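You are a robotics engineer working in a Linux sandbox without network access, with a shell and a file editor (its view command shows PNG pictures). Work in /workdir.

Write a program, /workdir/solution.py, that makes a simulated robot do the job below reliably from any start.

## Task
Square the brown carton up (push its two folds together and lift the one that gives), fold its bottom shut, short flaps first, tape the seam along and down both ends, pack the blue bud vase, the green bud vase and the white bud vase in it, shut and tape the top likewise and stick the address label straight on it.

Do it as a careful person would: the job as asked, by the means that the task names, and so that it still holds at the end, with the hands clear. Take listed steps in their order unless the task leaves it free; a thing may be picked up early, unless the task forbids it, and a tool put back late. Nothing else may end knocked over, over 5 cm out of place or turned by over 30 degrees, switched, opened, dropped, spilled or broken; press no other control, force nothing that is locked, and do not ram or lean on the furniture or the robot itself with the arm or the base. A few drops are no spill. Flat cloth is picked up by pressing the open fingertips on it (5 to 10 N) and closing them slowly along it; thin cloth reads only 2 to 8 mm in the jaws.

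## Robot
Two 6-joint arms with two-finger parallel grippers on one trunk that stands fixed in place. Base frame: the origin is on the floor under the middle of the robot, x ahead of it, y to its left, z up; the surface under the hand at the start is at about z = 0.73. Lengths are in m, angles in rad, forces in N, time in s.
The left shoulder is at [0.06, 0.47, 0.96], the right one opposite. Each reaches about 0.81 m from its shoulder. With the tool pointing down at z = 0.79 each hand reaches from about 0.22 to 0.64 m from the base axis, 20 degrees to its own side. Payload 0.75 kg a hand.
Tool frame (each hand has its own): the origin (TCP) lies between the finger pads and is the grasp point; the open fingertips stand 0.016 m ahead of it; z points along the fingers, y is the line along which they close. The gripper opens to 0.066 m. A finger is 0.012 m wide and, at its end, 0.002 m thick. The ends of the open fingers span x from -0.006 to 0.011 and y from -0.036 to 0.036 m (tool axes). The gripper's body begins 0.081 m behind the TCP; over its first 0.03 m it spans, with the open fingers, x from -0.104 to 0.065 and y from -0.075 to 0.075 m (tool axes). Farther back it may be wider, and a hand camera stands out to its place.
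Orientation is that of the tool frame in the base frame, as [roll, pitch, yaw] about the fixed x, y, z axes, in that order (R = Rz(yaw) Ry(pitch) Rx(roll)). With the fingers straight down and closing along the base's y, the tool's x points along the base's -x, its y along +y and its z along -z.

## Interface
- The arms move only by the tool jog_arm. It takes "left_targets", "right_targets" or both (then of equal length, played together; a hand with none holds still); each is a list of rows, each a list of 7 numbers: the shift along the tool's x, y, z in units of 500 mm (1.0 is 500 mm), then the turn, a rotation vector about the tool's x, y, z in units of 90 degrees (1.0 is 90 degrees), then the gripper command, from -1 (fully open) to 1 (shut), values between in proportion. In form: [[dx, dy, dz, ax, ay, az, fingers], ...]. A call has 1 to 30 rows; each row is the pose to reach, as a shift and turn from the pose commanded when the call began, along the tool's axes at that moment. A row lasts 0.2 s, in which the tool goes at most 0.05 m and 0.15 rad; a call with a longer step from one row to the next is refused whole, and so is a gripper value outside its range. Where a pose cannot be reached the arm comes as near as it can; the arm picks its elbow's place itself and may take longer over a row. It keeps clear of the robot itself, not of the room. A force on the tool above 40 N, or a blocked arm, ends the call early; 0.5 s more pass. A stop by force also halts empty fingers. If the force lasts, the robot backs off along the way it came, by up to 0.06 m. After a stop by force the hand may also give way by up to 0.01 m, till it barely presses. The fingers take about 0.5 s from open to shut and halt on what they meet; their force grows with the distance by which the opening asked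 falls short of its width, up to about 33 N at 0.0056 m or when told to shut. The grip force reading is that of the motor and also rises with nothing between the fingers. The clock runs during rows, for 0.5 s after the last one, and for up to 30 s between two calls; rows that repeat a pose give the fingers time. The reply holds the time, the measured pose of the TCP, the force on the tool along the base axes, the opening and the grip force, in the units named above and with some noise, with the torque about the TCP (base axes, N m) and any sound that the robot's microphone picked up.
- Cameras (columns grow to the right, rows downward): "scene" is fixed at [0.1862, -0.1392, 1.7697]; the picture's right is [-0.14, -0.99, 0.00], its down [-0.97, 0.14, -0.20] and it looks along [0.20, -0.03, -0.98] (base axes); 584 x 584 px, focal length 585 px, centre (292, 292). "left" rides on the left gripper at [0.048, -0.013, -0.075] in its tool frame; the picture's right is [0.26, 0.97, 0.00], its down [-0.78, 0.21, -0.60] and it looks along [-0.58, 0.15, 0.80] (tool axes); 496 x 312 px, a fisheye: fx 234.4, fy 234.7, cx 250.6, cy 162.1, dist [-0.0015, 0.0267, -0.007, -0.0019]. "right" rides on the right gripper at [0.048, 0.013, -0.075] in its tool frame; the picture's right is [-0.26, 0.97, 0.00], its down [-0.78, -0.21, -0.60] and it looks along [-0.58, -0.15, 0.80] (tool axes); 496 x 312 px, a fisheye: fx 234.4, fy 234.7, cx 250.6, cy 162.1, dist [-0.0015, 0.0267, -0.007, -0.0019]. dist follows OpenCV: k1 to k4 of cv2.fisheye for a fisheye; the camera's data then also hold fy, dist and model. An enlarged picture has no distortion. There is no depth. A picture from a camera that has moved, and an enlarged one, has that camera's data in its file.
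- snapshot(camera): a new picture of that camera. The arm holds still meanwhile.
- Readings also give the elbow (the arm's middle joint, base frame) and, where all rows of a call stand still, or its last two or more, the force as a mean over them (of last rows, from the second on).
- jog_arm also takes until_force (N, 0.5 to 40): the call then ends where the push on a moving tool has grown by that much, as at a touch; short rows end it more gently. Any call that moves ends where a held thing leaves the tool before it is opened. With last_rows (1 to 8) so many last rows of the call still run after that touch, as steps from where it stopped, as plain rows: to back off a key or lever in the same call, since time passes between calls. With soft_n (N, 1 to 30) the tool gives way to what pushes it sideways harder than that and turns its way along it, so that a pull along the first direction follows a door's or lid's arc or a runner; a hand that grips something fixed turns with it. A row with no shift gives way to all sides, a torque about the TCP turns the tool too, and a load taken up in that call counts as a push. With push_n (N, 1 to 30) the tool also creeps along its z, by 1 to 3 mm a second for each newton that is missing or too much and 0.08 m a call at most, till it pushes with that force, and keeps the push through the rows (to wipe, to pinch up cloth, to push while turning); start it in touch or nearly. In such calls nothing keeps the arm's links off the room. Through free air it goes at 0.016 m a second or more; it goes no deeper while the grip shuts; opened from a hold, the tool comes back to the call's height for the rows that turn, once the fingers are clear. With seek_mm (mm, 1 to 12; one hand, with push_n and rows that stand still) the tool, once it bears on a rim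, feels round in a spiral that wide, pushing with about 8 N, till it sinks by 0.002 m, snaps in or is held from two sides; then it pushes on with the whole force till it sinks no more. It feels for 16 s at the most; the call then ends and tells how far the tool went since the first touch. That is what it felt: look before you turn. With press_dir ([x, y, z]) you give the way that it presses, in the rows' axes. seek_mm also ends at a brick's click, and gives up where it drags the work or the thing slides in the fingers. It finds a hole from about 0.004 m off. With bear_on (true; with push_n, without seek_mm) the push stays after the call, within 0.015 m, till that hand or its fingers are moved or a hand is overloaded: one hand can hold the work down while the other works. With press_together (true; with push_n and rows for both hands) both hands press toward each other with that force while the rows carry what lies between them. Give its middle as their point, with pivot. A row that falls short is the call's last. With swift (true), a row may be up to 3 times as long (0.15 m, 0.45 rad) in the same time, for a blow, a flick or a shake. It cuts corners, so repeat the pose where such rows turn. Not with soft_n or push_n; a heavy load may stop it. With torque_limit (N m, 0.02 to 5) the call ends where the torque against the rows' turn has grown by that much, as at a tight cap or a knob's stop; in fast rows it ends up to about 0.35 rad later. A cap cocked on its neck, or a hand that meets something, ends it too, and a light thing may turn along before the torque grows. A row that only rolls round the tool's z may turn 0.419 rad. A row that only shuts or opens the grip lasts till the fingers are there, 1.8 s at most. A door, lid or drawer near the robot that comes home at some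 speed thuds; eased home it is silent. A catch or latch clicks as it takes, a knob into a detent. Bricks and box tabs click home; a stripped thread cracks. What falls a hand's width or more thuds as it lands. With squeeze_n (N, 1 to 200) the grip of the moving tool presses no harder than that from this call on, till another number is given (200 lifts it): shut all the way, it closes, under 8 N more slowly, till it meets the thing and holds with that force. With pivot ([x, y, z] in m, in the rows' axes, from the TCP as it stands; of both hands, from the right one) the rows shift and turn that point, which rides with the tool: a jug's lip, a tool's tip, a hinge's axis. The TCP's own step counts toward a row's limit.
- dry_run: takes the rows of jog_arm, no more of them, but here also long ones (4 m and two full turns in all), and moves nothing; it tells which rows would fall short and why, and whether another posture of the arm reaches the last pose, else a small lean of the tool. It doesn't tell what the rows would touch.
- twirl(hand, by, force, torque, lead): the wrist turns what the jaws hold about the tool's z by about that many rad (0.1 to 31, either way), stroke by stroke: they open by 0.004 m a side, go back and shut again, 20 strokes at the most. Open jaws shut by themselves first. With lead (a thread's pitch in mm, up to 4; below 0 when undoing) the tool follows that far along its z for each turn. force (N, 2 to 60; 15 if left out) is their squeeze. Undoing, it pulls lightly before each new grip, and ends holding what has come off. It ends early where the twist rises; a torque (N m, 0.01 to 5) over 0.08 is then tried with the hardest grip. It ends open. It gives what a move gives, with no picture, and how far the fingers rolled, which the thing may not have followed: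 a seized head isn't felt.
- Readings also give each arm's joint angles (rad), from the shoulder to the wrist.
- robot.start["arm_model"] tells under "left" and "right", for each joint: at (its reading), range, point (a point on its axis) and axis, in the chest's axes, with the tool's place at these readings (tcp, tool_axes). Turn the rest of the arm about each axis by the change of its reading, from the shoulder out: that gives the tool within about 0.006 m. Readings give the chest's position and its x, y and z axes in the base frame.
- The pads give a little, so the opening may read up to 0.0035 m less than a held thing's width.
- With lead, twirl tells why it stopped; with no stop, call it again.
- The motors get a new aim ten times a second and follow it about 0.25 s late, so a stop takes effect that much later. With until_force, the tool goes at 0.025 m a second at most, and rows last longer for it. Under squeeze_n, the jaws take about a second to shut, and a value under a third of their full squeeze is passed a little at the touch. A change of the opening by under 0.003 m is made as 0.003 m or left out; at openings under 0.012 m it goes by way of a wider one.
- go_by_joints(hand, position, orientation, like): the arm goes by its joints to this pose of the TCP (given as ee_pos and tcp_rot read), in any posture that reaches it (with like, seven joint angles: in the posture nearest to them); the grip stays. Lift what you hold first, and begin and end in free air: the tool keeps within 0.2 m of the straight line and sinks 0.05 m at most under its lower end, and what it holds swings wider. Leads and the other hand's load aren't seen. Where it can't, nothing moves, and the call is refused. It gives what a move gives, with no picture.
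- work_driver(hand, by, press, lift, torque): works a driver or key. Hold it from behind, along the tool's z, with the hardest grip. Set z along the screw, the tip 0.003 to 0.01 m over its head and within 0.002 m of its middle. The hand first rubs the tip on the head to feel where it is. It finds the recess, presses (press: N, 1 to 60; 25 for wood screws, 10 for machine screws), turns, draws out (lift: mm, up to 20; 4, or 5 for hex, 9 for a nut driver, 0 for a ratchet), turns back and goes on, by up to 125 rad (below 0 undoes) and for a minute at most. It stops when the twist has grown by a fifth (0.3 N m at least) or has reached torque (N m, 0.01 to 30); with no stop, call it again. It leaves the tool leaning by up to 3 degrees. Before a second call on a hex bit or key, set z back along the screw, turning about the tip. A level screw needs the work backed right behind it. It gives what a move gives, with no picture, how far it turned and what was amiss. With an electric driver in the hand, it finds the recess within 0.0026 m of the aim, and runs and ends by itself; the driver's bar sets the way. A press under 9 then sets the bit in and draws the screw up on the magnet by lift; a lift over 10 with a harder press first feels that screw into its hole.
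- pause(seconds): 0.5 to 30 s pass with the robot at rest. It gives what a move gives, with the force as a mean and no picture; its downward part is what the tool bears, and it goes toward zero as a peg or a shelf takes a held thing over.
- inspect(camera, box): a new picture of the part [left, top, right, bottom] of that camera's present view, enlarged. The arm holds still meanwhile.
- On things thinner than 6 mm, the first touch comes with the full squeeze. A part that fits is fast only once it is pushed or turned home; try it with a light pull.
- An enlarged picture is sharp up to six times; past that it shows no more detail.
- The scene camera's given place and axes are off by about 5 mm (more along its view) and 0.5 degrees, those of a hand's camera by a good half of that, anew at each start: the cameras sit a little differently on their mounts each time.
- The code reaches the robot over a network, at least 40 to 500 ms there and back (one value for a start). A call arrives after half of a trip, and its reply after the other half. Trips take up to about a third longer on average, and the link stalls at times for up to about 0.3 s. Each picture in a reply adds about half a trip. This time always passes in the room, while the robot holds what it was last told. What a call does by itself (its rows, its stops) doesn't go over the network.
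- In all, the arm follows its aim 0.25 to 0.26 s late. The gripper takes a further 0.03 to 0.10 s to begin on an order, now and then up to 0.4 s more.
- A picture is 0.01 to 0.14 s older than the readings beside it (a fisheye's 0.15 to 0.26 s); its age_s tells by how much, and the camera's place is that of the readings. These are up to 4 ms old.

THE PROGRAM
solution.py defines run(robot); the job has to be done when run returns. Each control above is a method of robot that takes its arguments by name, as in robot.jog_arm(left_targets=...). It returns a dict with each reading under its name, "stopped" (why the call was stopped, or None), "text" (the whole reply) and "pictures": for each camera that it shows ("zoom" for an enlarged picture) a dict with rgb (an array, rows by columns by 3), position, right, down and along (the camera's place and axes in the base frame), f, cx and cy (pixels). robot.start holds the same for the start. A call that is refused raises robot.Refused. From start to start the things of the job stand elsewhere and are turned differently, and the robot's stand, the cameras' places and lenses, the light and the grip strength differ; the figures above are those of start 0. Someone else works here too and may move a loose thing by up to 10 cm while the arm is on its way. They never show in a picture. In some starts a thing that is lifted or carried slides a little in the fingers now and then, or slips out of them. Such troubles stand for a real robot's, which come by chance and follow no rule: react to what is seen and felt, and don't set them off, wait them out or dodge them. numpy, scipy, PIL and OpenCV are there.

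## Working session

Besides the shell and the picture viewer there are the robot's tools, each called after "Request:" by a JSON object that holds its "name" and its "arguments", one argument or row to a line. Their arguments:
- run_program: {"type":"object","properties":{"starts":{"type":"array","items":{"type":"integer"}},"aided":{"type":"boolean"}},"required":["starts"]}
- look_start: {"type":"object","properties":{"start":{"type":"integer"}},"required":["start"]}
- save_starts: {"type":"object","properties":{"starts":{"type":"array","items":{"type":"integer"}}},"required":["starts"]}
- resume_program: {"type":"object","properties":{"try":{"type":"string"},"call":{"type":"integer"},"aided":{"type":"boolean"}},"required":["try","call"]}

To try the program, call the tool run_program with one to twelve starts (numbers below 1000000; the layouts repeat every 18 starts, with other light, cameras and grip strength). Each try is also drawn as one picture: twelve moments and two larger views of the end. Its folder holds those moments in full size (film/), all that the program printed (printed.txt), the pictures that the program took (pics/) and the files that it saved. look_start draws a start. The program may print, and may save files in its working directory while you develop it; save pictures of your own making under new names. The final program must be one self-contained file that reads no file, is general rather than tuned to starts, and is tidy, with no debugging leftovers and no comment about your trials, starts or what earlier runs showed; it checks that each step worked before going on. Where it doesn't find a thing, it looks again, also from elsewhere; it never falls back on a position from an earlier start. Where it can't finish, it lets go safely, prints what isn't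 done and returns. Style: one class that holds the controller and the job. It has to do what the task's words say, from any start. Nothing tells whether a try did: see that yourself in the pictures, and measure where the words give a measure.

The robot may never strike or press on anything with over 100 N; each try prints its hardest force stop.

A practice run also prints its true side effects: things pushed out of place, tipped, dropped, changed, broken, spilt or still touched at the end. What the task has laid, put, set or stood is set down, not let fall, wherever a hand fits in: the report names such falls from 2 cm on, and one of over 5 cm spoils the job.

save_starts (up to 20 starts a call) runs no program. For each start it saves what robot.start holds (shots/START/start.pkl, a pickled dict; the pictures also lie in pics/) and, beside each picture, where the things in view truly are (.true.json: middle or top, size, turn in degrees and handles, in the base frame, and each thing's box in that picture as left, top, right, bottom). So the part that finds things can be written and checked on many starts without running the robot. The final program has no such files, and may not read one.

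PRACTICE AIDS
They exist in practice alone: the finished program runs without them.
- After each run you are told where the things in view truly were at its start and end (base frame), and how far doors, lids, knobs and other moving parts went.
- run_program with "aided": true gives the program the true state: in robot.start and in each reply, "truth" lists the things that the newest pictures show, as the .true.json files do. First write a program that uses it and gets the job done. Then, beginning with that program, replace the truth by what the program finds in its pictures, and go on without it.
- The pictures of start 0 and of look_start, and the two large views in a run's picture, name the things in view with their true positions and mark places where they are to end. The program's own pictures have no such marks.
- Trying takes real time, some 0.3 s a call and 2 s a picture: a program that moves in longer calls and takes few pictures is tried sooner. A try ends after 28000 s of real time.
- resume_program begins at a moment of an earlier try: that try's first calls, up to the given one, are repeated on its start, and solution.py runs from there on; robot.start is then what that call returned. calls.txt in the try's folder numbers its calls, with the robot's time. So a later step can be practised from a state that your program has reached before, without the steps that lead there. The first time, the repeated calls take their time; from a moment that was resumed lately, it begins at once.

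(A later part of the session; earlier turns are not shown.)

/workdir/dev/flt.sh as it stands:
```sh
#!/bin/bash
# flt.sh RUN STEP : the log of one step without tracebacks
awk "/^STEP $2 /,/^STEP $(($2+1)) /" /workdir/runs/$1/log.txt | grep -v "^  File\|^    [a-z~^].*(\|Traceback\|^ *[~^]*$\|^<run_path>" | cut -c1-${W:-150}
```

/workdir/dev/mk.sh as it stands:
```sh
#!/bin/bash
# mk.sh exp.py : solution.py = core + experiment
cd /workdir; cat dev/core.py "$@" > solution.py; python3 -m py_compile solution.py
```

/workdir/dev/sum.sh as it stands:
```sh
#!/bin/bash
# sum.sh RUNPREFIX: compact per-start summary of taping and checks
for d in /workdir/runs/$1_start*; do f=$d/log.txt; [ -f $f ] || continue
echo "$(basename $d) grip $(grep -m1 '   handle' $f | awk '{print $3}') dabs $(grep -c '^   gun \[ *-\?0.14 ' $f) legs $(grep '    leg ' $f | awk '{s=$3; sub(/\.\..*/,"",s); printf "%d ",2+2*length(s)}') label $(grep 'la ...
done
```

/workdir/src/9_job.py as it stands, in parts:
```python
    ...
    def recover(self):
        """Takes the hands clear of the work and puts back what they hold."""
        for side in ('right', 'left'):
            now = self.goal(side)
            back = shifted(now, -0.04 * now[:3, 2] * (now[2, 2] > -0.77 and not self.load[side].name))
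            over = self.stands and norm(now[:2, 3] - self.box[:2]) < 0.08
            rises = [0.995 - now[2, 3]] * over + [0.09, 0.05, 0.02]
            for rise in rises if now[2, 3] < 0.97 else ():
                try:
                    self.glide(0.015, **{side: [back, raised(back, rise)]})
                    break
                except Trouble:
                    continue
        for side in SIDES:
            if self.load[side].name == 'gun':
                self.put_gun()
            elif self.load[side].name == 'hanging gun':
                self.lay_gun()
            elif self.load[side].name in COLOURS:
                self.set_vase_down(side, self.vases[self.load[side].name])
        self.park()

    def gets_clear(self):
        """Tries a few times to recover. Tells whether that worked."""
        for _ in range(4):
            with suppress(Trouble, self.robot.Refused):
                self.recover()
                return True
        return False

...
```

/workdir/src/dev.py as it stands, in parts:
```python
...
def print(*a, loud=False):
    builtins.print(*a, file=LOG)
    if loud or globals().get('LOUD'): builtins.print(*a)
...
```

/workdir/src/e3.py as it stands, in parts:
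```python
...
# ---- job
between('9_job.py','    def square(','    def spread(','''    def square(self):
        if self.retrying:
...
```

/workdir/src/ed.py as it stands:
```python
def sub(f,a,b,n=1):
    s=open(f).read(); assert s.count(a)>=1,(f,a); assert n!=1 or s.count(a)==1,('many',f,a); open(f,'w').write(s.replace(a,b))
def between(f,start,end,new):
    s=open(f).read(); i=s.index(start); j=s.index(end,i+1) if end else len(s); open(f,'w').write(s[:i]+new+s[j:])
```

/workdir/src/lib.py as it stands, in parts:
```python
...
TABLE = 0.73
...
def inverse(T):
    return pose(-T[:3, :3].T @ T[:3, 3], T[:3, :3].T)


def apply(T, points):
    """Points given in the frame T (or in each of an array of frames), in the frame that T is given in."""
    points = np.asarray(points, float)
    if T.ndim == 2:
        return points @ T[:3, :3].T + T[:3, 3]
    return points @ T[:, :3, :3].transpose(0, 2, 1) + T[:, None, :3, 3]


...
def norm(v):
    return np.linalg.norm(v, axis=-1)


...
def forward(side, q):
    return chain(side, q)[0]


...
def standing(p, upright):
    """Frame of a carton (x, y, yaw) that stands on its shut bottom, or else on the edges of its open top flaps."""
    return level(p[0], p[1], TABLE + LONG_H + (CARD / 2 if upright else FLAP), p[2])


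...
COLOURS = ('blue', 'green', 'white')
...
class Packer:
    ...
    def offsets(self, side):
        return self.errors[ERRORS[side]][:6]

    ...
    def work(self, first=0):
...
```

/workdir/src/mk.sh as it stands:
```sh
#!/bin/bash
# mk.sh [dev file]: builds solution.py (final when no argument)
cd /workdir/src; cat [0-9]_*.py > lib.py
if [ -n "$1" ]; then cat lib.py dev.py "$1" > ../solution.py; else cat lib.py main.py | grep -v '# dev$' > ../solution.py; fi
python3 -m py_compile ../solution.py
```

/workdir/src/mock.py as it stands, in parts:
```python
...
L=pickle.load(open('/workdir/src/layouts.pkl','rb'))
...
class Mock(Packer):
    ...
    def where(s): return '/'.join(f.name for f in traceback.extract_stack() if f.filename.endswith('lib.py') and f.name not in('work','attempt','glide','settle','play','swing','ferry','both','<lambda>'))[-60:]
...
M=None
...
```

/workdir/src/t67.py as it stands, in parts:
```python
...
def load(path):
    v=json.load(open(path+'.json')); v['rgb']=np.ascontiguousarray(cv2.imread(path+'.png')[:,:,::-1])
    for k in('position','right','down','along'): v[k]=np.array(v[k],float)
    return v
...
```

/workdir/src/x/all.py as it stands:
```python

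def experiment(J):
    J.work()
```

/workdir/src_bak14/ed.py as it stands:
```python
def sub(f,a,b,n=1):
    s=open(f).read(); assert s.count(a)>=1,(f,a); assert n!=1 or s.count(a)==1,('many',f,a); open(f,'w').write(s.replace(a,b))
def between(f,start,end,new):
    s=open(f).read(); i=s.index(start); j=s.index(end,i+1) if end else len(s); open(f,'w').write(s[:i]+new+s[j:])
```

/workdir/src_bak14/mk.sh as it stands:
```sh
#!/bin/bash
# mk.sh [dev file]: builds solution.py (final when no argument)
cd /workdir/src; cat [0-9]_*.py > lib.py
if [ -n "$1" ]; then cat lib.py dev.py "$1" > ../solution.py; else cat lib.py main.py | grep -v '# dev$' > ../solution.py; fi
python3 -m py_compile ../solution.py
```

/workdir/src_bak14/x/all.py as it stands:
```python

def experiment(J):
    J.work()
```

Request:
{"name": "run_program", "arguments": {
  "starts": [4070,4071,4072,4073,4074,4075]
}}

```text
start 4070: the program ran to its end; ended at 1620 s after 1119 calls; force stops 0; side effects: none; picture: runs/153_start4070/film.png
truly, at the start (base frame, m): brown carton middle [0.481, -0.206, 0.732], turned -89.0 degrees; bud vase middle [0.383, 0.099, 0.777], turned 88.0 degrees; brown carton inside top [0.439, -0.207, 0.798], turned -89.0 degrees; bud vase middle [0.388, 0.002, 0.777], turned 88.0 degrees; bud vase middle [0.467, 0.053, 0.777], turned 88.0 degrees; address label middle [0.594, 0.073, 0.805], turned -88.0 degrees; vase board middle [0.424, 0.049, 0.736], turned -92.0 degrees; brown carton left bottom flap middle [0.403, -0.172, 0.738], turned to 0.0 degrees (shut 90.0, open 0.0); brown carton front bottom flap middle [0.4, -0.208, 0.732], turned to 0.0 degrees (shut 90.0, open 0.0); brown carton back bottom flap middle [0.402, -0.338, 0.74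], turned to 0.0 degrees (shut 90.0, open 0.0); brown carton left wall middle [0.48, -0.171, 0.738], turned to 2.0 degrees (shut 90.0, open 0.0); brown carton back wall middle [0.484, -0.336, 0.74], turned to 178.0 degrees (shut 90.0, open 0.0); brown carton left top flap middle [0.558, -0.169, 0.738], turned to 0.0 degrees (shut 90.0, open 0.0); brown carton front top flap middle [0.562, -0.204, 0.732], turned to 0.0 degrees (shut 90.0, open 0.0); label feeder middle [0.626, 0.074, 0.767], turned -88.0 degrees; brown carton back top flap middle [0.565, -0.334, 0.74], turned to 0.0 degrees (shut 90.0, open 0.0)
truly, at the end (base frame, m): brown carton middle [0.452, -0.113, 0.78], turned -39.0 degrees; address label middle [0.435, -0.144, 0.83], turned -128.0 degrees; brown carton back top flap middle [0.391, -0.193, 0.828], turned to 89.7 degrees (shut 90.0, open 0.0); brown carton left top flap middle [0.358, -0.122, 0.824], turned to 90.3 degrees (shut 90.0, open 0.0); brown carton back wall middle [0.37, -0.219, 0.78], turned to 91.1 degrees (shut 90.0, open 0.0); brown carton left wall middle [0.332, -0.102, 0.78], turned to 88.9 degrees (shut 90.0, open 0.0); brown carton front top flap middle [0.431, -0.139, 0.828], turned to 90.4 degrees (shut 90.0, open 0.0); brown carton right top flap middle [0.464, -0.209, 0.824], turned to 90.4 degrees (shut 90.0, open 0.0); brown carton right wall middle [0.49, -0.23, 0.78], turned to 88.9 degrees (shut 90.0, open 0.0); vase board middle [0.426, 0.087, 0.736], turned -94.0 degrees
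truly, parts that move: brown carton left bottom flap turns from 90 (shut) to 0 (open) degrees: 0 at the start, 0 to 142.1 on the way, 89.6 at the end; brown carton front bottom flap turns from 90 (shut) to 0 (open) degrees: 0 at the start, -14.5 to 90.5 on the way, 90 at the end; brown carton back bottom flap turns from 90 (shut) to 0 (open) degrees: 0 at the start, -29.8 to 90.5 on the way, 90 at the end; brown carton left wall turns from 90 (shut) to 0 (open) degrees: 2 at the start, 2 to 135.1 on the way, 88.9 at the end; brown carton back wall turns from 90 (shut) to 0 (open) degrees: 178 at the start, 45 to 178 on the way, 91.1 at the end; brown carton left top flap turns from 90 (shut) to 0 (open) degrees: 0 at the start, 0 to 139.4 on the way, 90.3 at the end; brown carton front top flap turns from 90 (shut) to 0 (open) degrees: 0 at the start, -23.7 to 90.4 on the way, 90.4 at the end; brown carton back top flap turns from 90 (shut) to 0 (open) degrees: 0 at the start, -20.8 to 90.4 on the way, 89.7 at the end
end 1619.5 calls 1119 real 1114 step 14 MB 233

start 4071: the program ran to its end; ended at 1804 s after 1092 calls; force stops 0; side effects: none; picture: runs/153_start4071/film.png
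truly, at the start (base frame, m): bud vase middle [0.38, 0.05, 0.777], turned 71.0 degrees; brown carton inside top [0.447, -0.243, 0.798], turned -109.0 degrees; bud vase middle [0.356, -0.044, 0.777], turned 71.0 degrees; bud vase middle [0.447, -0.019, 0.777], turned 71.0 degrees; address label middle [0.59, 0.018, 0.805], turned -110.0 degrees; vase board middle [0.405, -0.01, 0.736], turned -109.0 degrees; brown carton left bottom flap middle [0.425, -0.199, 0.738], turned to 0.0 degrees (shut 90.0, open 0.0); brown carton front bottom flap middle [0.41, -0.231, 0.732], turned to 0.0 degrees (shut 90.0, open 0.0); brown carton back bottom flap middle [0.368, -0.354, 0.74], turned to 0.0 degrees (shut 90.0, open 0.0); brown carton left wall middle [0.498, -0.224, 0.738], turned to 2.0 degrees (shut 90.0, open 0.0); brown carton back wall middle [0.445, -0.38, 0.74], turned to 178.0 degrees (shut 90.0, open 0.0); brown carton left top flap middle [0.572, -0.249, 0.738], turned to 0.0 degrees (shut 90.0, open 0.0); label feeder middle [0.62, 0.007, 0.767], turned -110.0 degrees; brown carton front top flap middle [0.564, -0.283, 0.732], turned to 0.0 degrees (shut 90.0, open 0.0); brown carton back top flap middle [0.522, -0.406, 0.74], turned to 0.0 degrees (shut 90.0, open 0.0)
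truly, at the end (base frame, m): brown carton middle [0.431, -0.146, 0.78], turned -39.0 degrees; address label middle [0.416, -0.175, 0.83], turned -127.0 degrees; brown carton left top flap middle [0.337, -0.156, 0.824], turned to 90.1 degrees (shut 90.0, open 0.0); brown carton back top flap middle [0.37, -0.226, 0.828], turned to 89.6 degrees (shut 90.0, open 0.0); brown carton left wall middle [0.311, -0.135, 0.78], turned to 89.0 degrees (shut 90.0, open 0.0); brown carton back wall middle [0.349, -0.252, 0.78], turned to 91.0 degrees (shut 90.0, open 0.0); brown carton front top flap middle [0.411, -0.172, 0.828], turned to 90.4 degrees (shut 90.0, open 0.0); brown carton right top flap middle [0.444, -0.242, 0.824], turned to 90.2 degrees (shut 90.0, open 0.0); brown carton right wall middle [0.47, -0.263, 0.78], turned to 89.0 degrees (shut 90.0, open 0.0); vase board middle [0.419, 0.029, 0.736], turned -110.0 degrees
truly, parts that move: brown carton left bottom flap turns from 90 (shut) to 0 (open) degrees: 0 at the start, 0 to 140 on the way, 89.7 at the end; brown carton front bottom flap turns from 90 (shut) to 0 (open) degrees: 0 at the start, -21 to 90.4 on the way, 90 at the end; brown carton back bottom flap turns from 90 (shut) to 0 (open) degrees: 0 at the start, -30.7 to 90.4 on the way, 90 at the end; brown carton left wall turns from 90 (shut) to 0 (open) degrees: 2 at the start, 2 to 135 on the way, 89 at the end; brown carton back wall turns from 90 (shut) to 0 (open) degrees: 178 at the start, 45 to 178 on the way, 91 at the end; brown carton left top flap turns from 90 (shut) to 0 (open) degrees: 0 at the start, 0 to 139.1 on the way, 90.1 at the end; brown carton front top flap turns from 90 (shut) to 0 (open) degrees: 0 at the start, -29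 to 90.4 on the way, 90.4 at the end; brown carton back top flap turns from 90 (shut) to 0 (open) degrees: 0 at the start, -22.9 to 90.4 on the way, 89.6 at the end
end 1803.1 calls 1092 real 1172 step 14 MB 233

start 4072: the program ran to its end; ended at 690 s after 447 calls; force stops 0; side effects: none; picture: runs/153_start4072/film.png
truly, at the start (base frame, m): brown carton middle [0.471, -0.28, 0.732], turned -113.0 degrees; bud vase middle [0.444, 0.028, 0.777], turned 9.0 degrees; brown carton inside top [0.433, -0.264, 0.798], turned -113.0 degrees; bud vase middle [0.35, 0.006, 0.777], turned 9.0 degrees; bud vase middle [0.414, -0.064, 0.777], turned 9.0 degrees; address label middle [0.581, -0.045, 0.805], turned -61.0 degrees; vase board middle [0.403, -0.022, 0.736], turned -171.0 degrees; brown carton left bottom flap middle [0.414, -0.218, 0.738], turned to 0.0 degrees (shut 90.0, open 0.0); brown carton front bottom flap middle [0.396, -0.249, 0.732], turned to 0.0 degrees (shut 90.0, open 0.0); brown carton back bottom flap middle [0.346, -0.368, 0.74], turned to 0.0 degrees (shut 90.0, open 0.0); brown carton left wall middle [0.485, -0.248, 0.738], turned to 2.0 degrees (shut 90.0, open 0.0); brown carton back wall middle [0.421, -0.4, 0.74], turned to 178.0 degrees (shut 90.0, open 0.0); label feeder middle [0.609, -0.03, 0.767], turned -61.0 degrees; brown carton left top flap middle [0.556, -0.278, 0.738], turned to 0.0 degrees (shut 90.0, open 0.0); brown carton front top flap middle [0.546, -0.312, 0.732], turned to 0.0 degrees (shut 90.0, open 0.0); brown carton back top flap middle [0.496, -0.432, 0.74], turned to 0.0 degrees (shut 90.0, open 0.0)
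truly, at the end (base frame, m): brown carton middle [0.359, -0.267, 0.844], turned -36.0 degrees; bud vase middle [0.44, 0.067, 0.777], turned 6.0 degrees; brown carton inside top [0.399, -0.213, 0.886], turned -36.0 degrees; bud vase middle [0.346, 0.048, 0.777], turned 7.0 degrees; bud vase middle [0.407, -0.023, 0.777], turned 7.0 degrees; address label middle [0.581, -0.045, 0.805], turned -61.0 degrees; brown carton back bottom flap middle [0.422, -0.188, 0.892], turned to 90.4 degrees (shut 90.0, open 0.0); brown carton back wall middle [0.441, -0.161, 0.844], turned to 92.0 degrees (shut 90.0, open 0.0); brown carton left bottom flap middle [0.344, -0.175, 0.888], turned to 90.1 degrees (shut 90.0, open 0.0); brown carton right bottom flap middle [0.457, -0.254, 0.888], turned to 90.1 degrees (shut 90.0, open 0.0); red tape gun middle [0.523, -0.618, 0.759], turned -20.0 degrees; brown carton front bottom flap middle [0.379, -0.24, 0.892], turned to 90.3 degrees (shut 90.0, open 0.0); brown carton left wall middle [0.318, -0.154, 0.844], turned to 88.0 degrees (shut 90.0, open 0.0); brown carton back top flap middle [0.441, -0.161, 0.763], turned to 0.5 degrees (shut 90.0, open 0.0); brown carton right wall middle [0.483, -0.274, 0.844], turned to 88.0 degrees (shut 90.0, open 0.0); label feeder middle [0.609, -0.03, 0.767], turned -61.0 degrees
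truly, parts that move: brown carton left bottom flap turns from 90 (shut) to 0 (open) degrees: 0 at the start, 0 to 141.3 on the way, 90.1 at the end; brown carton front bottom flap turns from 90 (shut) to 0 (open) degrees: 0 at the start, -21.2 to 90.4 on the way, 90.3 at the end; brown carton back bottom flap turns from 90 (shut) to 0 (open) degrees: 0 at the start, -30.1 to 90.4 on the way, 90.4 at the end; brown carton left wall turns from 90 (shut) to 0 (open) degrees: 2 at the start, 2 to 135.1 on the way, 88 at the end; brown carton back wall turns from 90 (shut) to 0 (open) degrees: 178 at the start, 45 to 178 on the way, 92 at the end; brown carton left top flap turns from 90 (shut) to 0 (open) degrees: 0 at the start, 0 to 0 on the way, -0 at the end; brown carton front top flap turns from 90 (shut) to 0 (open) degrees: 0 at the start, 0 to 3.4 on the way, 1.8 at the end; brown carton back top flap turns from 90 (shut) to 0 (open) degrees: 0 at the start, -0.6 to 2.6 on the way, 0.5 at the end
TROUBLE 5 call 445 <run_path>.Trouble: the right hand has lost its hold
t
    try: return super().attempt(name, step)
                ~~~~~~~~~~~~~~~^^^^^^^^^^^^
  File "solution.py", line 2564, in attempt
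    if not self.gets_clear():
           ~~~~~~~~~~~~~~~^^
  File "solution.py", line 2550, in gets_clear
    self.recover()
    ~~~~~~~~~~~~^^
  File "solution.py", line 2691, in recover
    try: return super().recover()
                ~~~~~~~~~~~~~~~^^
  File "solution.py", line 2530, in recover
    rises = [0.995 - now[2, 3]] * over + [0.09, 0.05, 0.02]
            ~~~~~~~~~~~~~~~~~~~~^~~~~~
TypeError: can't multiply sequence by non-int of type 'numpy.bool'

end 689.9 calls 447 real 472 step 5 MB 233

start 4073: the program ran to its end; ended at 2023 s after 1110 calls; force stops 0; side effects: none; picture: runs/153_start4073/film.png
truly, at the start (base frame, m): brown carton middle [0.393, -0.125, 0.732], turned -96.0 degrees; bud vase middle [0.446, 0.205, 0.777], turned -15.0 degrees; brown carton inside top [0.351, -0.121, 0.798], turned -96.0 degrees; bud vase middle [0.352, 0.222, 0.777], turned -15.0 degrees; bud vase middle [0.383, 0.133, 0.777], turned -15.0 degrees; address label middle [0.551, 0.175, 0.805], turned -91.0 degrees; vase board middle [0.389, 0.176, 0.736], turned 165.0 degrees; label feeder middle [0.583, 0.174, 0.767], turned -91.0 degrees; brown carton left bottom flap middle [0.319, -0.082, 0.738], turned to 0.0 degrees (shut 90.0, open 0.0); brown carton front bottom flap middle [0.312, -0.116, 0.732], turned to 0.0 degrees (shut 90.0, open 0.0); brown carton left wall middle [0.396, -0.09, 0.738], turned to 2.0 degrees (shut 90.0, open 0.0); brown carton back bottom flap middle [0.297, -0.245, 0.74], turned to 0.0 degrees (shut 90.0, open 0.0); brown carton back wall middle [0.378, -0.254, 0.74], turned to 178.0 degrees (shut 90.0, open 0.0); brown carton left top flap middle [0.473, -0.099, 0.738], turned to 0.0 degrees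 (shut 90.0, open 0.0); brown carton front top flap middle [0.473, -0.134, 0.732], turned to 0.0 degrees (shut 90.0, open 0.0); brown carton back top flap middle [0.459, -0.263, 0.74], turned to 0.0 degrees (shut 90.0, open 0.0)
truly, at the end (base frame, m): brown carton middle [0.446, -0.114, 0.78], turned -41.0 degrees; address label middle [0.426, -0.141, 0.83], turned -130.0 degrees; brown carton back top flap middle [0.381, -0.191, 0.828], turned to 89.5 degrees (shut 90.0, open 0.0); brown carton left top flap middle [0.351, -0.12, 0.824], turned to 90.0 degrees (shut 90.0, open 0.0); brown carton back wall middle [0.36, -0.216, 0.78], turned to 90.7 degrees (shut 90.0, open 0.0); brown carton left wall middle [0.325, -0.099, 0.78], turned to 89.3 degrees (shut 90.0, open 0.0); brown carton front top flap middle [0.424, -0.139, 0.828], turned to 90.4 degrees (shut 90.0, open 0.0); brown carton right top flap middle [0.455, -0.21, 0.824], turned to 90.1 degrees (shut 90.0, open 0.0); vase board middle [0.389, 0.176, 0.736], turned 165.0 degrees; brown carton right wall middle [0.48, -0.231, 0.78], turned to 89.3 degrees (shut 90.0, open 0.0); red tape gun middle [0.455, -0.422, 0.759], turned -17.0 degrees
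truly, parts that move: brown carton left bottom flap turns from 90 (shut) to 0 (open) degrees: 0 at the start, 0 to 140.1 on the way, 89.6 at the end; brown carton front bottom flap turns from 90 (shut) to 0 (open) degrees: 0 at the start, -24.1 to 90.4 on the way, 90 at the end; brown carton left wall turns from 90 (shut) to 0 (open) degrees: 2 at the start, 2 to 135 on the way, 89.3 at the end; brown carton back bottom flap turns from 90 (shut) to 0 (open) degrees: 0 at the start, -28.8 to 90.5 on the way, 90 at the end; brown carton back wall turns from 90 (shut) to 0 (open) degrees: 178 at the start, 45 to 178 on the way, 90.7 at the end; brown carton left top flap turns from 90 (shut) to 0 (open) degrees: 0 at the start, 0 to 138.8 on the way, 90 at the end; brown carton front top flap turns from 90 (shut) to 0 (open) degrees: 0 at the start, -22.6 to 90.4 on the way, 90.4 at the end; brown carton back top flap turns from 90 (shut) to 0 (open) degrees: 0 at the start, -26 to 90.4 on the way, 89.5 at the end
end 2021.8 calls 1106 real 1275 step 14 MB 234

start 4074: the program ran to its end; ended at 1709 s after 1151 calls; force stops 0; side effects: none; picture: runs/153_start4074/film.png
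truly, at the start (base frame, m): bud vase middle [0.432, 0.085, 0.777], turned -28.0 degrees; brown carton inside top [0.452, -0.187, 0.798], turned -99.0 degrees; bud vase middle [0.343, 0.124, 0.777], turned -28.0 degrees; bud vase middle [0.353, 0.03, 0.777], turned -28.0 degrees; address label middle [0.537, 0.098, 0.805], turned -88.0 degrees; vase board middle [0.369, 0.07, 0.736], turned 152.0 degrees; brown carton back bottom flap middle [0.392, -0.309, 0.74], turned to 0.0 degrees (shut 90.0, open 0.0); brown carton front bottom flap middle [0.413, -0.181, 0.732], turned to 0.0 degrees (shut 90.0, open 0.0); brown carton left bottom flap middle [0.423, -0.147, 0.738], turned to 0.0 degrees (shut 90.0, open 0.0); brown carton back wall middle [0.473, -0.322, 0.74], turned to 178.0 degrees (shut 90.0, open 0.0); brown carton right bottom flap middle [0.391, -0.344, 0.734], turned to -0.0 degrees (shut 90.0, open 0.0); brown carton left wall middle [0.499, -0.159, 0.738], turned to 2.0 degrees (shut 90.0, open 0.0); brown carton right wall middle [0.467, -0.357, 0.734], turned to 2.0 degrees (shut 90.0, open 0.0); label feeder middle [0.569, 0.099, 0.767], turned -88.0 degrees; brown carton back top flap middle [0.553, -0.335, 0.74], turned to 0.0 degrees (shut 90.0, open 0.0); brown carton left top flap middle [0.576, -0.172, 0.738], turned to 0.0 degrees (shut 90.0, open 0.0)
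truly, at the end (base frame, m): brown carton middle [0.441, -0.131, 0.78], turned -40.0 degrees; address label middle [0.422, -0.161, 0.83], turned -130.0 degrees; brown carton left top flap middle [0.346, -0.138, 0.824], turned to 90.0 degrees (shut 90.0, open 0.0); brown carton back top flap middle [0.377, -0.209, 0.828], turned to 89.7 degrees (shut 90.0, open 0.0); brown carton back wall middle [0.355, -0.234, 0.78], turned to 90.7 degrees (shut 90.0, open 0.0); brown carton left wall middle [0.321, -0.117, 0.78], turned to 89.3 degrees (shut 90.0, open 0.0); brown carton front top flap middle [0.42, -0.157, 0.828], turned to 90.4 degrees (shut 90.0, open 0.0); brown carton right top flap middle [0.45, -0.227, 0.824], turned to 90.0 degrees (shut 90.0, open 0.0); brown carton back bottom flap middle [0.377, -0.209, 0.732], turned to 90.0 degrees (shut 90.0, open 0.0); vase board middle [0.369, 0.07, 0.736], turned 152.0 degrees; brown carton right wall middle [0.476, -0.249, 0.78], turned to 89.3 degrees (shut 90.0, open 0.0)
truly, parts that move: brown carton back bottom flap turns from 90 (shut) to 0 (open) degrees: 0 at the start, -31.1 to 90.5 on the way, 90 at the end; brown carton front bottom flap turns from 90 (shut) to 0 (open) degrees: 0 at the start, -20.6 to 90.5 on the way, 90.1 at the end; brown carton left bottom flap turns from 90 (shut) to 0 (open) degrees: 0 at the start, 0 to 138.2 on the way, 89.8 at the end; brown carton back wall turns from 90 (shut) to 0 (open) degrees: 178 at the start, 45 to 178 on the way, 90.7 at the end; brown carton right bottom flap turns from 90 (shut) to 0 (open) degrees: -0 at the start, -0 to 151.5 on the way, 89.6 at the end; brown carton left wall turns from 90 (shut) to 0 (open) degrees: 2 at the start, 2 to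 135 on the way, 89.3 at the end; brown carton right wall turns from 90 (shut) to 0 (open) degrees: 2 at the start, 2 to 135 on the way, 89.3 at the end; brown carton back top flap turns from 90 (shut) to 0 (open) degrees: 0 at the start, -28.3 to 90.4 on the way, 89.7 at the end
end 1709.1 calls 1147 real 1132 step 14 MB 232

start 4075: the program ran to its end; ended at 1548 s after 1064 calls; force stops 0; side effects: none; picture: runs/153_start4075/film.png
truly, at the start (base frame, m): bud vase middle [0.431, -0.011, 0.777], turned -81.0 degrees; brown carton inside top [0.354, -0.233, 0.798], turned -107.0 degrees; bud vase middle [0.408, 0.083, 0.777], turned -81.0 degrees; bud vase middle [0.339, 0.018, 0.777], turned -81.0 degrees; address label middle [0.542, -0.048, 0.805], turned -85.0 degrees; brown carton left bottom flap middle [0.331, -0.189, 0.738], turned to 0.0 degrees (shut 90.0, open 0.0); brown carton left wall middle [0.405, -0.212, 0.738], turned to 2.0 degrees (shut 90.0, open 0.0); brown carton front bottom flap middle [0.317, -0.221, 0.732], turned to 0.0 degrees (shut 90.0, open 0.0); vase board middle [0.381, 0.03, 0.736], turned 99.0 degrees; brown carton left top flap middle [0.479, -0.235, 0.738], turned to 0.0 degrees (shut 90.0, open 0.0); brown carton back bottom flap middle [0.278, -0.345, 0.74], turned to 0.0 degrees (shut 90.0, open 0.0); brown carton back wall middle [0.355, -0.37, 0.74], turned to 178.0 degrees (shut 90.0, open 0.0); brown carton front top flap middle [0.472, -0.27, 0.732], turned to 0.0 degrees (shut 90.0, open 0.0); brown carton back top flap middle [0.433, -0.394, 0.74], turned to 0.0 degrees (shut 90.0, open 0.0); label feeder middle [0.574, -0.045, 0.767], turned -85.0 degrees
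truly, at the end (base frame, m): brown carton middle [0.431, -0.157, 0.78], turned -39.0 degrees; address label middle [0.41, -0.187, 0.83], turned -127.0 degrees; brown carton left top flap middle [0.337, -0.166, 0.824], turned to 90.1 degrees (shut 90.0, open 0.0); brown carton back top flap middle [0.37, -0.236, 0.828], turned to 89.8 degrees (shut 90.0, open 0.0); brown carton left wall middle [0.311, -0.145, 0.78], turned to 88.9 degrees (shut 90.0, open 0.0); brown carton back wall middle [0.349, -0.262, 0.78], turned to 91.1 degrees (shut 90.0, open 0.0); brown carton front top flap middle [0.411, -0.182, 0.828], turned to 90.4 degrees (shut 90.0, open 0.0); brown carton right top flap middle [0.443, -0.253, 0.824], turned to 90.1 degrees (shut 90.0, open 0.0); brown carton left bottom flap middle [0.337, -0.166, 0.735], turned to 89.6 degrees (shut 90.0, open 0.0); brown carton right wall middle [0.469, -0.273, 0.78], turned to 88.9 degrees (shut 90.0, open 0.0); vase board middle [0.381, 0.03, 0.736], turned 99.0 degrees
truly, parts that move: brown carton left bottom flap turns from 90 (shut) to 0 (open) degrees: 0 at the start, 0 to 140.1 on the way, 89.6 at the end; brown carton left wall turns from 90 (shut) to 0 (open) degrees: 2 at the start, 2 to 135 on the way, 88.9 at the end; brown carton front bottom flap turns from 90 (shut) to 0 (open) degrees: 0 at the start, -22.8 to 90.4 on the way, 90 at the end; brown carton left top flap turns from 90 (shut) to 0 (open) degrees: 0 at the start, 0 to 139.7 on the way, 90.1 at the end; brown carton back bottom flap turns from 90 (shut) to 0 (open) degrees: 0 at the start, -29.4 to 90.4 on the way, 90 at the end; brown carton back wall turns from 90 (shut) to 0 (open) degrees: 178 at the start, 45 to 178 on the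 way, 91.1 at the end; brown carton front top flap turns from 90 (shut) to 0 (open) degrees: 0 at the start, -24.8 to 90.4 on the way, 90.4 at the end; brown carton back top flap turns from 90 (shut) to 0 (open) degrees: 0 at the start, -22.4 to 90.4 on the way, 89.8 at the end
end 1547.6 calls 1063 real 1087 step 14 MB 233
```

```bash
cd /workdir; dev/sum.sh 153
```

```text
153_start4070 grip 33.1 dabs 22 legs 58 58 58 58  label  2.896 -4.414 0.839 hold (-90,18,38)(90,0,30)
153_start4071 grip 32.9 dabs 22 legs 58 58 58 58  label  5.232 -1.712 1.128 hold (-90,0,38)(90,0,30)
153_start4072 grip 32.7 dabs 11 legs  label  hold (-90,0,38)
153_start4073 grip 22.7 dabs 28 legs 58 58 58 58  label  1.644 -0.971 0.148 hold (-90,18,38)(90,0,30)
153_start4074 grip 33.2 dabs 24 legs 58 58 58 58  label  3.16 -2.959 0.616 hold (-90,18,38)(90,0,30)
153_start4075 grip 24.8 dabs 29 legs 58 58 58 58  label -0.388 -2.414 1.83  hold (-90,0,38)(90,0,30)
```

```bash
cd /workdir/src; python3 - <<'EOF'
from ed import *
sub('9_job.py', """            over = self.stands and norm(now[:2, 3] - self.box[:2]) < 0.08
            rises = [0.995 - now[2, 3]] * over + [0.09, 0.05, 0.02]
            for rise in rises if now[2, 3] < 0.97 else ():
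""", """            over_carton = self.stands and norm(now[:2, 3] - self.box[:2]) < 0.08
            for rise in (0.995 - now[2, 3] if over_carton else 0.09, 0.05, 0.02) if now[2, 3] < 0.97 else ():
""")
sub('9_job.py', """            with suppress(Trouble, self.robot.Refused):
                self.recover()
""", """            with suppress(Exception):
                self.recover()
""")
EOF
cd ..; W=200 dev/flt.sh 153_start4072 5 | grep -v "^   gun \[" | tail -22; grep MARK runs/153_start4072/log.txt | tail -1
```

```text
   slip [ 0.254 -1.112 -0.03 ] [-0.166 -0.192  1.218] [0.93, 0.95]
   slip [-0.027  0.195  0.12 ] [ 0.091 -0.578  0.629] [0.93, 0.93]
   slip [ 0.087 -0.08   0.052] [0.007 0.183 0.231] [0.93, 0.93]
   >> 435 ['heard: snap']
  ended l [ 0.38  -0.178  0.897] e[-8 -3 -1] F[ 3 -4 22] r [ 0.173 -0.02   1.078] e[2 0 1] F[ -2   1 -11]
   slip [0.087 0.016 0.14 ] [-0.091  0.66   0.464] [0.98, 0.9]
   >> 442 ['heard: thud', 'stopped in row 15 (right hand): the held thing left the tool; the commanded pose is now the measured one']
Trouble with shutting and taping the bottom: the right hand has lost its hold.
TROUBLE 5 call 445 <run_path>.Trouble: the right hand has lost its hold
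ution.py", line 1392, in ferry
   l [ 0.462 -0.078  0.984] e[0 0 7] F[ 0 -1 -5] r [ 0.472 -0.59   0.948] e[ 0 -1 -1] F[0 1 4]
 [690] trouble:  
  things []
IN RECOVER has lost its hold')
During handling of the above exception, another exception occurred:
    rises = [0.995 - now[2, 3]] * over + [0.09, 0.05, 0.02]
TypeError: can't multiply sequence by non-int of type 'numpy.bool'
 [690] after:  
t
    rises = [0.995 - now[2, 3]] * over + [0.09, 0.05, 0.02]
TypeError: can't multiply sequence by non-int of type 'numpy.bool'
end 689.9 calls 447 real 472 step 5 MB 233
MARK m5 call 299 t 478.2
```

```bash
cd /workdir/src; sed -n 12,40p 2_models.py; sed -n 92,114p 2_models.py; cat 3_vision.py | sed -n 40,226p; grep -n -A22 "^def hand_points" 1_base.py
```

```text
def brick(centre, half):
    return np.asarray(centre) + (2 * CUBE - 1) * half


def drum(centre, *rings):
    """A round solid through the rings (radius, height)."""
    return np.vstack([centre + RING * radius + Z * height for radius, height in rings])


def placed(T, solids):
    return [apply(T, solid) for solid in solids]


def carton(skew, upper, lower):
    """Walls and flaps in the carton's frame; the flaps' angles, inward, go near, front, far, back."""
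    u, v = X * HALF_L, toward(skew) * HALF_W
    corners, solids = [u - v, u + v, v - u, -u - v, u - v], []
    for k in range(4):
        start, edge, height = corners[k], corners[k + 1] - corners[k], LONG_H if k % 2 else SHORT_H
        along = edge / np.hypot(edge[0], edge[1])
        out = np.array([along[1], -along[0], 0])
        solids.append(start - Z * height + CUBE @ [edge, 2 * height * Z, out * CARD])
        for up, angle in ((Z, upper[k]), (-Z, lower[k])):
            reach, face = up * np.cos(angle) - out * np.sin(angle), out * np.cos(angle) + up * np.sin(angle)
            hinge = start + along * 0.004 + (out - face) * CARD / 2 + up * height
            solids.append(hinge + CUBE @ [edge - along * 0.008, reach * FLAP, face * CARD])
    return solids



def gun_frame(p, flipped=False):
    return level(p[0], p[1], GUN_Z, p[2]) @ pose(0 * Z, spin(0, np.pi * flipped))


def gun_shape(p, flipped=False):
    return placed(gun_frame(p, flipped), GUN_BACK if flipped else GUN_RED)


GLAZE = [drum(0 * Z, (0.0215, 0.025), (0.0232, 0.032), (0.0208, 0.042), (0.0143, 0.051), (0.008, 0.056)),
         drum(0 * Z, (0.0088, 0.056), (0.0088, 0.064)), drum(0 * Z, (0.0112, 0.0685), (0.0112, 0.07))]


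def vase_shape(foot, colour):
    """The glazed part of a vase, above its brown sleeve. The darker the glaze, the more edge is lost in gloss."""
    swell = {'blue': 1.0, 'green': 1.035, 'white': 1.095}[colour]
    return [solid * [swell, swell, 1] + foot for solid in GLAZE]


def vase_blocks(foot):
    return [(pose(foot + 0.022 * Z), (VASE_RADIUS, 0.022)), (pose(foot + 0.055 * Z), (0.014, 0.015))]

    colours = colours[colours[:, 2] > 0.85 * np.percentile(colours[:, 2], 95)]
    return np.median(colours / colours.mean(axis=1, keepdims=True), axis=0)


def tint_maps(rgb, white):
    """For each colour of the job, how much of it each pixel has, from 0 to 1; NaN on the dark grey robot."""
    image = (cv2.GaussianBlur(rgb.astype(np.float32), (0, 0), 0.7) + 4) / white.astype(np.float32)
    r, g, b = np.log(image).transpose(2, 0, 1)
    light = image.mean(axis=2) / np.percentile(image.mean(axis=2), 92)
    grey = (light < 0.45) & (r - b < 0.13) & (np.abs(g - r) < 0.25) & (b - g < 0.35)
    robot = cv2.dilate(cv2.morphologyEx(grey.astype(np.uint8), cv2.MORPH_OPEN, np.ones((3, 3))), np.ones((5, 5))) > 0
    maps = {'brown': (r - b) / 0.34, 'wood': (r - b) / 0.17, 'red': (r - g - 0.45) / 0.45,
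            'blue': (b - r - 0.15) / 0.5, 'green': np.minimum(g - r - 0.08, g - b + 0.15) / 0.25}
    maps = {name: np.where(robot & (name in ('brown', 'wood')), np.nan, np.clip(value, 0, 1)).astype(np.float32)
            for name, value in maps.items()}
    maps['wood'] -= np.clip((r - b - 0.24) / 0.08, 0, 1)
    plain = np.clip(1 - (np.abs(r - b + 0.1) - 0.12) / 0.22, 0, 1) * np.clip((0.25 - g + r) / 0.15, 0, 1)
    maps['white'] = (plain * np.clip((light - 0.25) / 0.2, 0, 1)).astype(np.float32)
    maps['navy'] = (np.clip((b - r - 0.1) / 0.12, 0, 1) * np.clip((0.6 - light) / 0.2, 0, 1)).astype(np.float32)
    maps['paper'] = (plain * np.clip((light - 0.15) / 0.7, 0, 1)).astype(np.float32)
    return maps


def rim(view, solid):
    """Indices of a convex solid's corners along its outline in a view."""
    rays = solid - view['position']
    axis = unit(rays.mean(axis=0))
    across = unit(np.cross(axis, view['down']))
    plane = rays @ np.array([across, np.cross(axis, across)]).T / np.maximum(rays @ axis, 1e-3)[:, None]
    return cv2.convexHull((1000 * plane).astype(np.float32), returnPoints=False).ravel()


def outline(view, solids, spacing):
    """Spots on the joint outline of solids: weights on their corners, pixels and outward normals."""
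    corners, first = np.vstack(solids), 0
    cover = np.zeros((2 * view['rgb'].shape[0], 2 * view['rgb'].shape[1]), np.uint8)
    weights, pixels, normals = [], [], []
    for solid in solids:
        ring = rim(view, solid) + first
        ends, first = np.roll(ring, -1), first + len(solid)
        lengths = norm(corners[ends] - corners[ring])
        counts = np.ceil(lengths / spacing).astype(int)
        edge = np.repeat(np.arange(len(ring)), counts)
        part = np.concatenate([(np.arange(n) + 0.5) / n for n in counts])
        spots = np.zeros((len(edge), len(corners)))
        spots[np.arange(len(edge)), ring[edge]], spots[np.arange(len(edge)), ends[edge]] = 1 - part, part
        at = project(view, spots @ corners)
        tangent = unit(project(view, spots @ corners + 0.01 * (corners[ends] - corners[ring])[edge]) - at)
        normal = tangent[:, ::-1] * [1, -1]
        normal *= np.sign(np.sum((at - at.mean(axis=0)) * normal))
        hull = cv2.convexHull(np.clip(2 * np.vstack([at, project(view, corners[ring])]), -4e3, 4e3).astype(np.int32))
        cv2.fillConvexPoly(cover, hull, 1)
        long = lengths[edge] > min(0.005, lengths.max() / 2)
        weights, pixels, normals = weights + [spots[long]], pixels + [at[long]], normals + [normal[long]]
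    weights, pixels, normals = np.vstack(weights), np.vstack(pixels), np.vstack(normals)
    cover = cover.astype(np.float32)
    bare = (sample(cover, 2 * (pixels + 1.5 * normals)) < 0.5) & (sample(cover, 2 * (pixels + 4 * normals)) < 0.5)
    return weights[bare], pixels[bare], normals[bare]


def find_edges(view, tint, solids, reach, spacing=0.008):
    """Where the tint really ends, within reach (m) of each outline spot; also how many spots are in view."""
    weights, pixels, normals = outline(view, solids, spacing)
    span = np.clip(reach * view['f'] / norm(np.vstack(solids).mean(axis=0) - view['position']), 2, 40)
    steps = np.arange(-span, span + 0.1, 0.25)
    line = pixels[:, None] + steps[None, :, None] * normals[:, None]
    image, side = view['maps'][tint], 1.5 * normals[:, None]
    drop = sample(image, line - side) - sample(image, line + side)
    seen = np.isfinite(drop[:, len(steps) // 2])
    drop = np.nan_to_num(drop)
    best = (drop * (1 - 0.4 * np.abs(steps) / span)).argmax(axis=1)
    near = drop * (np.abs(steps - steps[best][:, None]) <= 2)
    peak = np.maximum(near - 0.6 * near.max(axis=1, keepdims=True), 0) + 1e-9
    found = pixels + (peak @ steps / peak.sum(axis=1))[:, None] * normals
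    good = seen & (near.max(axis=1) > 0.3)
    return {'weights': weights[good], 'pixels': found[good], 'normals': normals[good], 'seen': int(seen.sum())}


def edge_errors(view, corners, edges):
    """How far (mm) the outline lies from the edges found."""
    points = edges['weights'] @ corners
    pixels = np.sum((project(view, points) - edges['pixels']) * edges['normals'], axis=1)
    return pixels * norm(points - view['position']) * 1000 / view['f']


def softened(errors):
    """Errors, given in units of a tolerance, so that those far beyond it count for little in a fit."""
    return np.sign(errors) * np.sqrt(np.log1p(errors ** 2))


def refine(views, tint, shape, guess, spread, reaches=(0.012, 0.006, 0.003)):
    """Fits a shape's numbers to its outline in views. Gives them, and the share and count of spots that fit."""
    guess, spread = np.asarray(guess, float), np.asarray(spread, float)
    p = guess
    for reach in reaches:
        edges = [find_edges(view, tint, shape(p), reach) for view in views]

        def errors(numbers):
            corners = np.vstack(shape(numbers))
            return np.concatenate([edge_errors(view, corners, found) for view, found in zip(views, edges)])

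        def misfit(numbers):
            return np.concatenate([250 * reach * softened(errors(numbers) / (250 * reach)),
                                   3 * (numbers - guess) / spread])

        p = least_squares(misfit, p, x_scale=spread, max_nfev=12).x
    hits = int(np.sum(np.abs(errors(p)) < 2))
    return p, hits / max(1, sum(found['seen'] for found in edges)), hits


def seek(views, tint, shape, guess, reach, turns, cell=0.004):
    """Tries a shape at every turn and place within reach of a guess (x, y, yaw, ...); gives the best and its score."""
    guess = np.asarray(guess, float)
    corners = np.vstack(shape(guess))
    height, band = corners[:, 2].mean(), max(3, round(0.02 / cell)) | 1
    half = int((1.5 * norm(corners[:, :2] - guess[:2]).max() + 0.03) / cell)
    slack = int(reach / cell)
    axis = np.arange(-half - slack, half + slack + 1) * cell
    plane = np.stack(np.broadcast_arrays(guess[0] + axis, guess[1] + axis[:, None], height), axis=-1)
    images = [np.nan_to_num(2 * sample(view['maps'][tint], project(view, plane)) - 1) for view in views]
    best = (-np.inf, guess)
    for turn in turns:
        p = guess + turn * (np.arange(len(guess)) == 2)
        score, solids = 0, shape(p)
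        for view, image in zip(views, images):
            inside = np.zeros((2 * half + 1, 2 * half + 1), np.uint8)
            for solid in solids:
                rays = solid - view['position']
                hit = view['position'] + rays * ((height - view['position'][2]) / np.minimum(rays[:, 2:], -0.02))
                cells = np.round((hit[:, :2] - guess[:2]) / cell + half).astype(np.int32)
                cv2.fillConvexPoly(inside, cv2.convexHull(cells), 1)
            kernel = np.ones((band, band))
            core, around = inside.astype(np.float32), (cv2.dilate(inside, kernel) - inside).astype(np.float32)
            core -= 0.7 * cv2.erode(inside, kernel)
            template = core / core.sum() - around / max(around.sum(), 1)
            score = score + cv2.matchTemplate(image, template, cv2.TM_CCORR) / 2
        _, top, _, spot = cv2.minMaxLoc(score / len(views))
        if top > best[0]:
            p[:2] += (np.array(spot) - slack) * cell
            best = (top, p)
    return best[1], best[0]


def changed(before, after, blocks):
    """The share of the blocks' tops that looks different in two views."""
    square = grid(*[np.linspace(-0.7, 0.7, 6)] * 2, [1])
    points = np.vstack([apply(T, square * np.take(half, [0, -2, -1])) for T, half in blocks])
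    return np.mean(norm(np.log(colours_at(before, points) / colours_at(after, points))) > 0.2)


def seen_mean(values):
    """Each row's mean over the values that were in view; NaN where under a third were."""
    seen = np.isfinite(values).sum(axis=1)
    return np.where(3 * seen >= values.shape[1], np.nansum(values, axis=1) / np.maximum(seen, 1), np.nan)


def seek_vase(views, colour, centre, reach, height, cell=0.003):
    """Tries a vase at every place within reach: glaze with the brown sleeve round it. Gives its foot or None."""
    axis = np.arange(-reach, reach + cell / 2, cell)
    feet = grid(centre[0] + axis, centre[1] + axis, [0])
    feet[:, 2] = height(feet)
    glaze = np.vstack([RING[::4] * 0.017 + 0.036 * Z, RING[2::4] * 0.01 + 0.044 * Z])
    scores = []
    for view in views:
        facing = RING[RING @ unit((view['position'] - centre) * [1, 1, 0]) > -0.2]
        sleeve = np.vstack([facing * 0.026 + 0.022 * Z, facing[::2] * 0.0265 + 0.012 * Z])
        inner, outer, brown = (seen_mean(sample(view['maps'][tint], project(view, feet[:, None] + spots)))
                               for tint, spots in ((colour, glaze), (colour, sleeve), ('brown', sleeve)))
        scores.append((inner - outer) * (0.3 + 0.7 * brown))
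    scores = np.nansum(scores, axis=0) / np.maximum(np.isfinite(scores).sum(axis=0), min(2, len(views)))
    x, y, z = feet[scores.argmax()]
    spot, share, _ = refine(views, colour, lambda p: vase_shape([*p, z], colour), [x, y], [0.01, 0.01], (0.005, 0.003))
    return np.array([*spot, z]) if scores.max() > 0.55 and share > 0.2 else None


def vase_below(view, foot):
    """Finds a vase close below a hand by its round edges: throat, lip and sleeve. Gives its foot or None."""
    edges = ((0.005, 0.0605), (0.0085, 0.07), (0.0115, 0.07), (0.0255, 0.03))
    rings = [np.vstack([RING * (radius + side) + height * Z for radius, height in edges]) for side in (-0.0008, 0.0008)]
    for cell in (0.001, 0.0002):
        feet = foot + cell * grid(range(-18, 19), range(-18, 19), [0])
        inner, outer = (np.log(colours_at(view, np.vstack(feet[:, None] + ring))) for ring in rings)
        scores = np.nan_to_num(np.minimum(norm(inner - outer), 0.4)).reshape(len(feet), -1).mean(axis=1)
        foot = feet[scores.argmax()]
    return foot if scores.max() > 0.2 else None


216:def hand_points(side, opening):
217-    """Points on the outside of a hand, in its tool frame."""
218-    half = 500 * opening
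219-    fingers = [grid((back, 0, front), (-y - half, -half, half, y + half), [z])
220-               for back, front, y, z in ((-1, 7, 2, 16), (-10, 12, 10, 0), (-19, 19, 24, -24), (-28, 28, 32, -50))]
221-    rail = [grid((-20, 0, 20), (-76, -52, 52, 76), (-70, -98)), grid((-40, 30), (-26, 0, 26), (-70, -98))]
222-    camera = grid((42, 65), (4 * SIGN[side], 24 * SIGN[side]), (-68, -92))
223-    housing = grid((-112, -92, -72, -50), (-28, 0, 28), (-94, -134))
224-    wrist = grid((-32, 0, 32), (-32, 0, 32), (-134, -165, -200, -230))
225-    return np.vstack(fingers + rail + [camera, housing, wrist]) / 1000
226-
227-
228-HAND_BALLS = np.array([[0, 0, -0.025], [0, -0.045, -0.085], [0, 0.045, -0.085], [-0.08, 0, -0.114],
229-                       [0.053, 0, -0.08], [0, 0, -0.14], [0, 0, -0.2]])
230-BALL_RADII = np.array([0.045, 0.045, 0.045, 0.047, 0.03, 0.05, 0.05] + [0.05] * 5 + [0.06] * 4)
231-
232-
233-def arm_balls(side, q):
234-    """Centres of the balls that cover an arm, for an array of postures."""
235-    T, elbow, wrist, _ = chain(side, q)
236-    fore = [wrist + (elbow - wrist) * part for part in (0.2, 0.4, 0.6, 0.8, 1.0)]
237-    upper = [elbow + (SHOULDER[side] - elbow) * part for part in (0.25, 0.5, 0.75, 1.0)]
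238-    return np.concatenate([apply(T, HAND_BALLS), np.stack(fore + upper, axis=1)], axis=1)
```

```bash
cd /workdir/src; ./mk.sh x/all.py; sed -n 90,130p mock.py
```

```text
M=None
def seek_(views,tint,shape,guess,*a):
    if 'label_turn' in M.where(): return np.array(guess),0.9
    return np.array({'wood':M.W['board'],'navy':M.W['label'],'paper':M.W['label'],'red':M.W['gun']}.get(tint,guess),float),0.9
def refine_(views,tint,shape,guess,*a):
    p=np.array(guess,float)
    if M.where().endswith('find_tube'): p[:3]+=M.jit(8,4)
    return p,0.9,100
lib.seek,lib.refine=seek_,refine_
lib.seek_vase=lambda v,c,*a:M.W['vases'][c].copy()
lib.vase_below=lambda v,f:f+M.jit(2,0)
lib.changed=lambda *a:0
lib.sample=lambda im,px:np.ones(px.shape[:-1])
lib.project=lambda v,p:p[...,:2]
lib.trace_flat=lambda *a:1
lib.calibrate=lambda si,pl,e:(M.E,pl)
lib.colours_at=lambda v,p:np.exp(M.r.normal(size=(len(p),3))*9)
lib.print=lambda *a:None
LIM=dict(wall=0.02,arms=-0.03,limit=0.02,wrist=0.1,elbow=0.25,body=0.028,easel=0.005,vase=0.004,feeder=0.002,gun=0.002,board=-0.001,carton=-0.012)
def one(seed):
    global M
    M=Mock(seed); t=time.time(); 
    try: M.work()
    except StopIteration: pass
    except Exception: M.troubles.append(traceback.format_exc()[-500:])
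    return dict(seed=seed,t=time.time()-t,troubles=M.troubles,worst=M.worst,notes=M.notes,site=M.site,rows=M.rows)
if __name__=='__main__':
    from multiprocessing import Pool
    seeds=[x for a in sys.argv[1:] for x in(range(*map(int,a.split(':'))) if ':' in a else[int(a)])]; out=[]
    for r in Pool(2).imap(one,seeds):
        out.append(r); bad=['%s %.3f %s'%(k,v,w[-44:]) for k,(v,w) in r['worst'].items() if v<LIM[k]]
        if bad or r['troubles']: print(r['seed'],*r['troubles'],*bad,sep=' | ',flush=True)
    pickle.dump(out,open('/workdir/src/mock.pkl','wb'))
    print('n',len(out),'failed',sum(bool(r['troubles']) for r in out),'time %.0f'%np.mean([r['t'] for r in out]),{k:np.percentile([r['worst'][k][0] for r in out if k in r['worst']],[0,10,50]).round(3).tolist() for k in LIM})
```

```bash
cd /workdir/src; cat > t72.py <<'EOF'
import mock, lib, numpy as np
from lib import *
np.set_printoptions(precision=3,suppress=True,linewidth=200)
class M2(mock.Mock):
    def check(s,ways,jog):
        for side,w in ways.items():
            if s.load[side].name in COLOURS and s.box is not None:
                s.__dict__.setdefault('path',[]).append((s.load[side].name,side,np.array([(forward(side,q+s.offsets(side))@inverse(s.load[side].grasp))[:3,3] for q in w]),standing(s.box,True)))
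    def play(s,*a,**k):
        super().play(*a,**k)
        s.n=getattr(s,'n',0)+1
        if s.n%23==0 and not getattr(s,'inrec',0):   # exercise recover on a copy
            import copy
            c=copy.copy(s); c.__dict__={k:(copy.copy(v) if k!='path' else []) for k,v in s.__dict__.items()}; c.inrec=1; c.W=copy.deepcopy(s.W)
            try: Packer.recover(c); s.ok=getattr(s,'ok',0)+1
            except Trouble as e: print('  recover trouble',s.tag,e)
for seed in (0,5,9):
    mock.M=M=M2(seed); M.work(); print(seed,'recovers ok',M.ok)
    for c in COLOURS:
        P=np.vstack([p for n,side,p,f in M.path if n==c]); F=[f for n,side,p,f in M.path if n==c][-1]
        d=norm(np.diff(P,axis=0)); L=apply(inverse(F),P[1:]); h=P[1:,2]-TABLE
        edge=np.maximum(np.abs(L[:,0])-0.1,np.abs(L[:,1])-0.07)
        cat=np.where(h<0.06,0,np.where(edge>0.03,1,np.where(edge>-0.03,2,3)))
        print(' ',c,'low/table/rim/inside',[round(float(d[cat==k].sum()),2) for k in range(4)],'max h',h.max().round(2),'rows',[int((cat==k).sum()) for k in range(4)])
EOF
OMP_NUM_THREADS=1 python3 t72.py
```

```text
(no output)
```

```bash
cd /workdir/src; sed -i 's/^from lib import \*/from lib import *\nfrom builtins import print/' t72.py; OMP_NUM_THREADS=1 python3 t72.py
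```

```text
0 recovers ok 15
  blue low/table/rim/inside [0.1, 0.34, 0.07, 0.2] max h 0.26 rows [18, 33, 14, 26]
  green low/table/rim/inside [0.1, 0.29, 0.06, 0.22] max h 0.26 rows [18, 9, 2, 15]
  white low/table/rim/inside [0.1, 0.24, 0.07, 0.25] max h 0.25 rows [18, 8, 2, 15]
5 recovers ok 16
  blue low/table/rim/inside [0.21, 0.62, 0.09, 0.23] max h 0.24 rows [32, 32, 13, 24]
  green low/table/rim/inside [0.21, 0.64, 0.09, 0.15] max h 0.24 rows [32, 26, 3, 12]
  white low/table/rim/inside [0.29, 0.27, 0.09, 0.19] max h 0.24 rows [42, 11, 5, 15]
9 recovers ok 16
  blue low/table/rim/inside [0.21, 0.63, 0.09, 0.21] max h 0.25 rows [32, 30, 12, 22]
  green low/table/rim/inside [0.24, 0.5, 0.11, 0.22] max h 0.26 rows [33, 21, 5, 15]
  white low/table/rim/inside [0.34, 0.25, 0.08, 0.18] max h 0.24 rows [43, 10, 4, 14]
```

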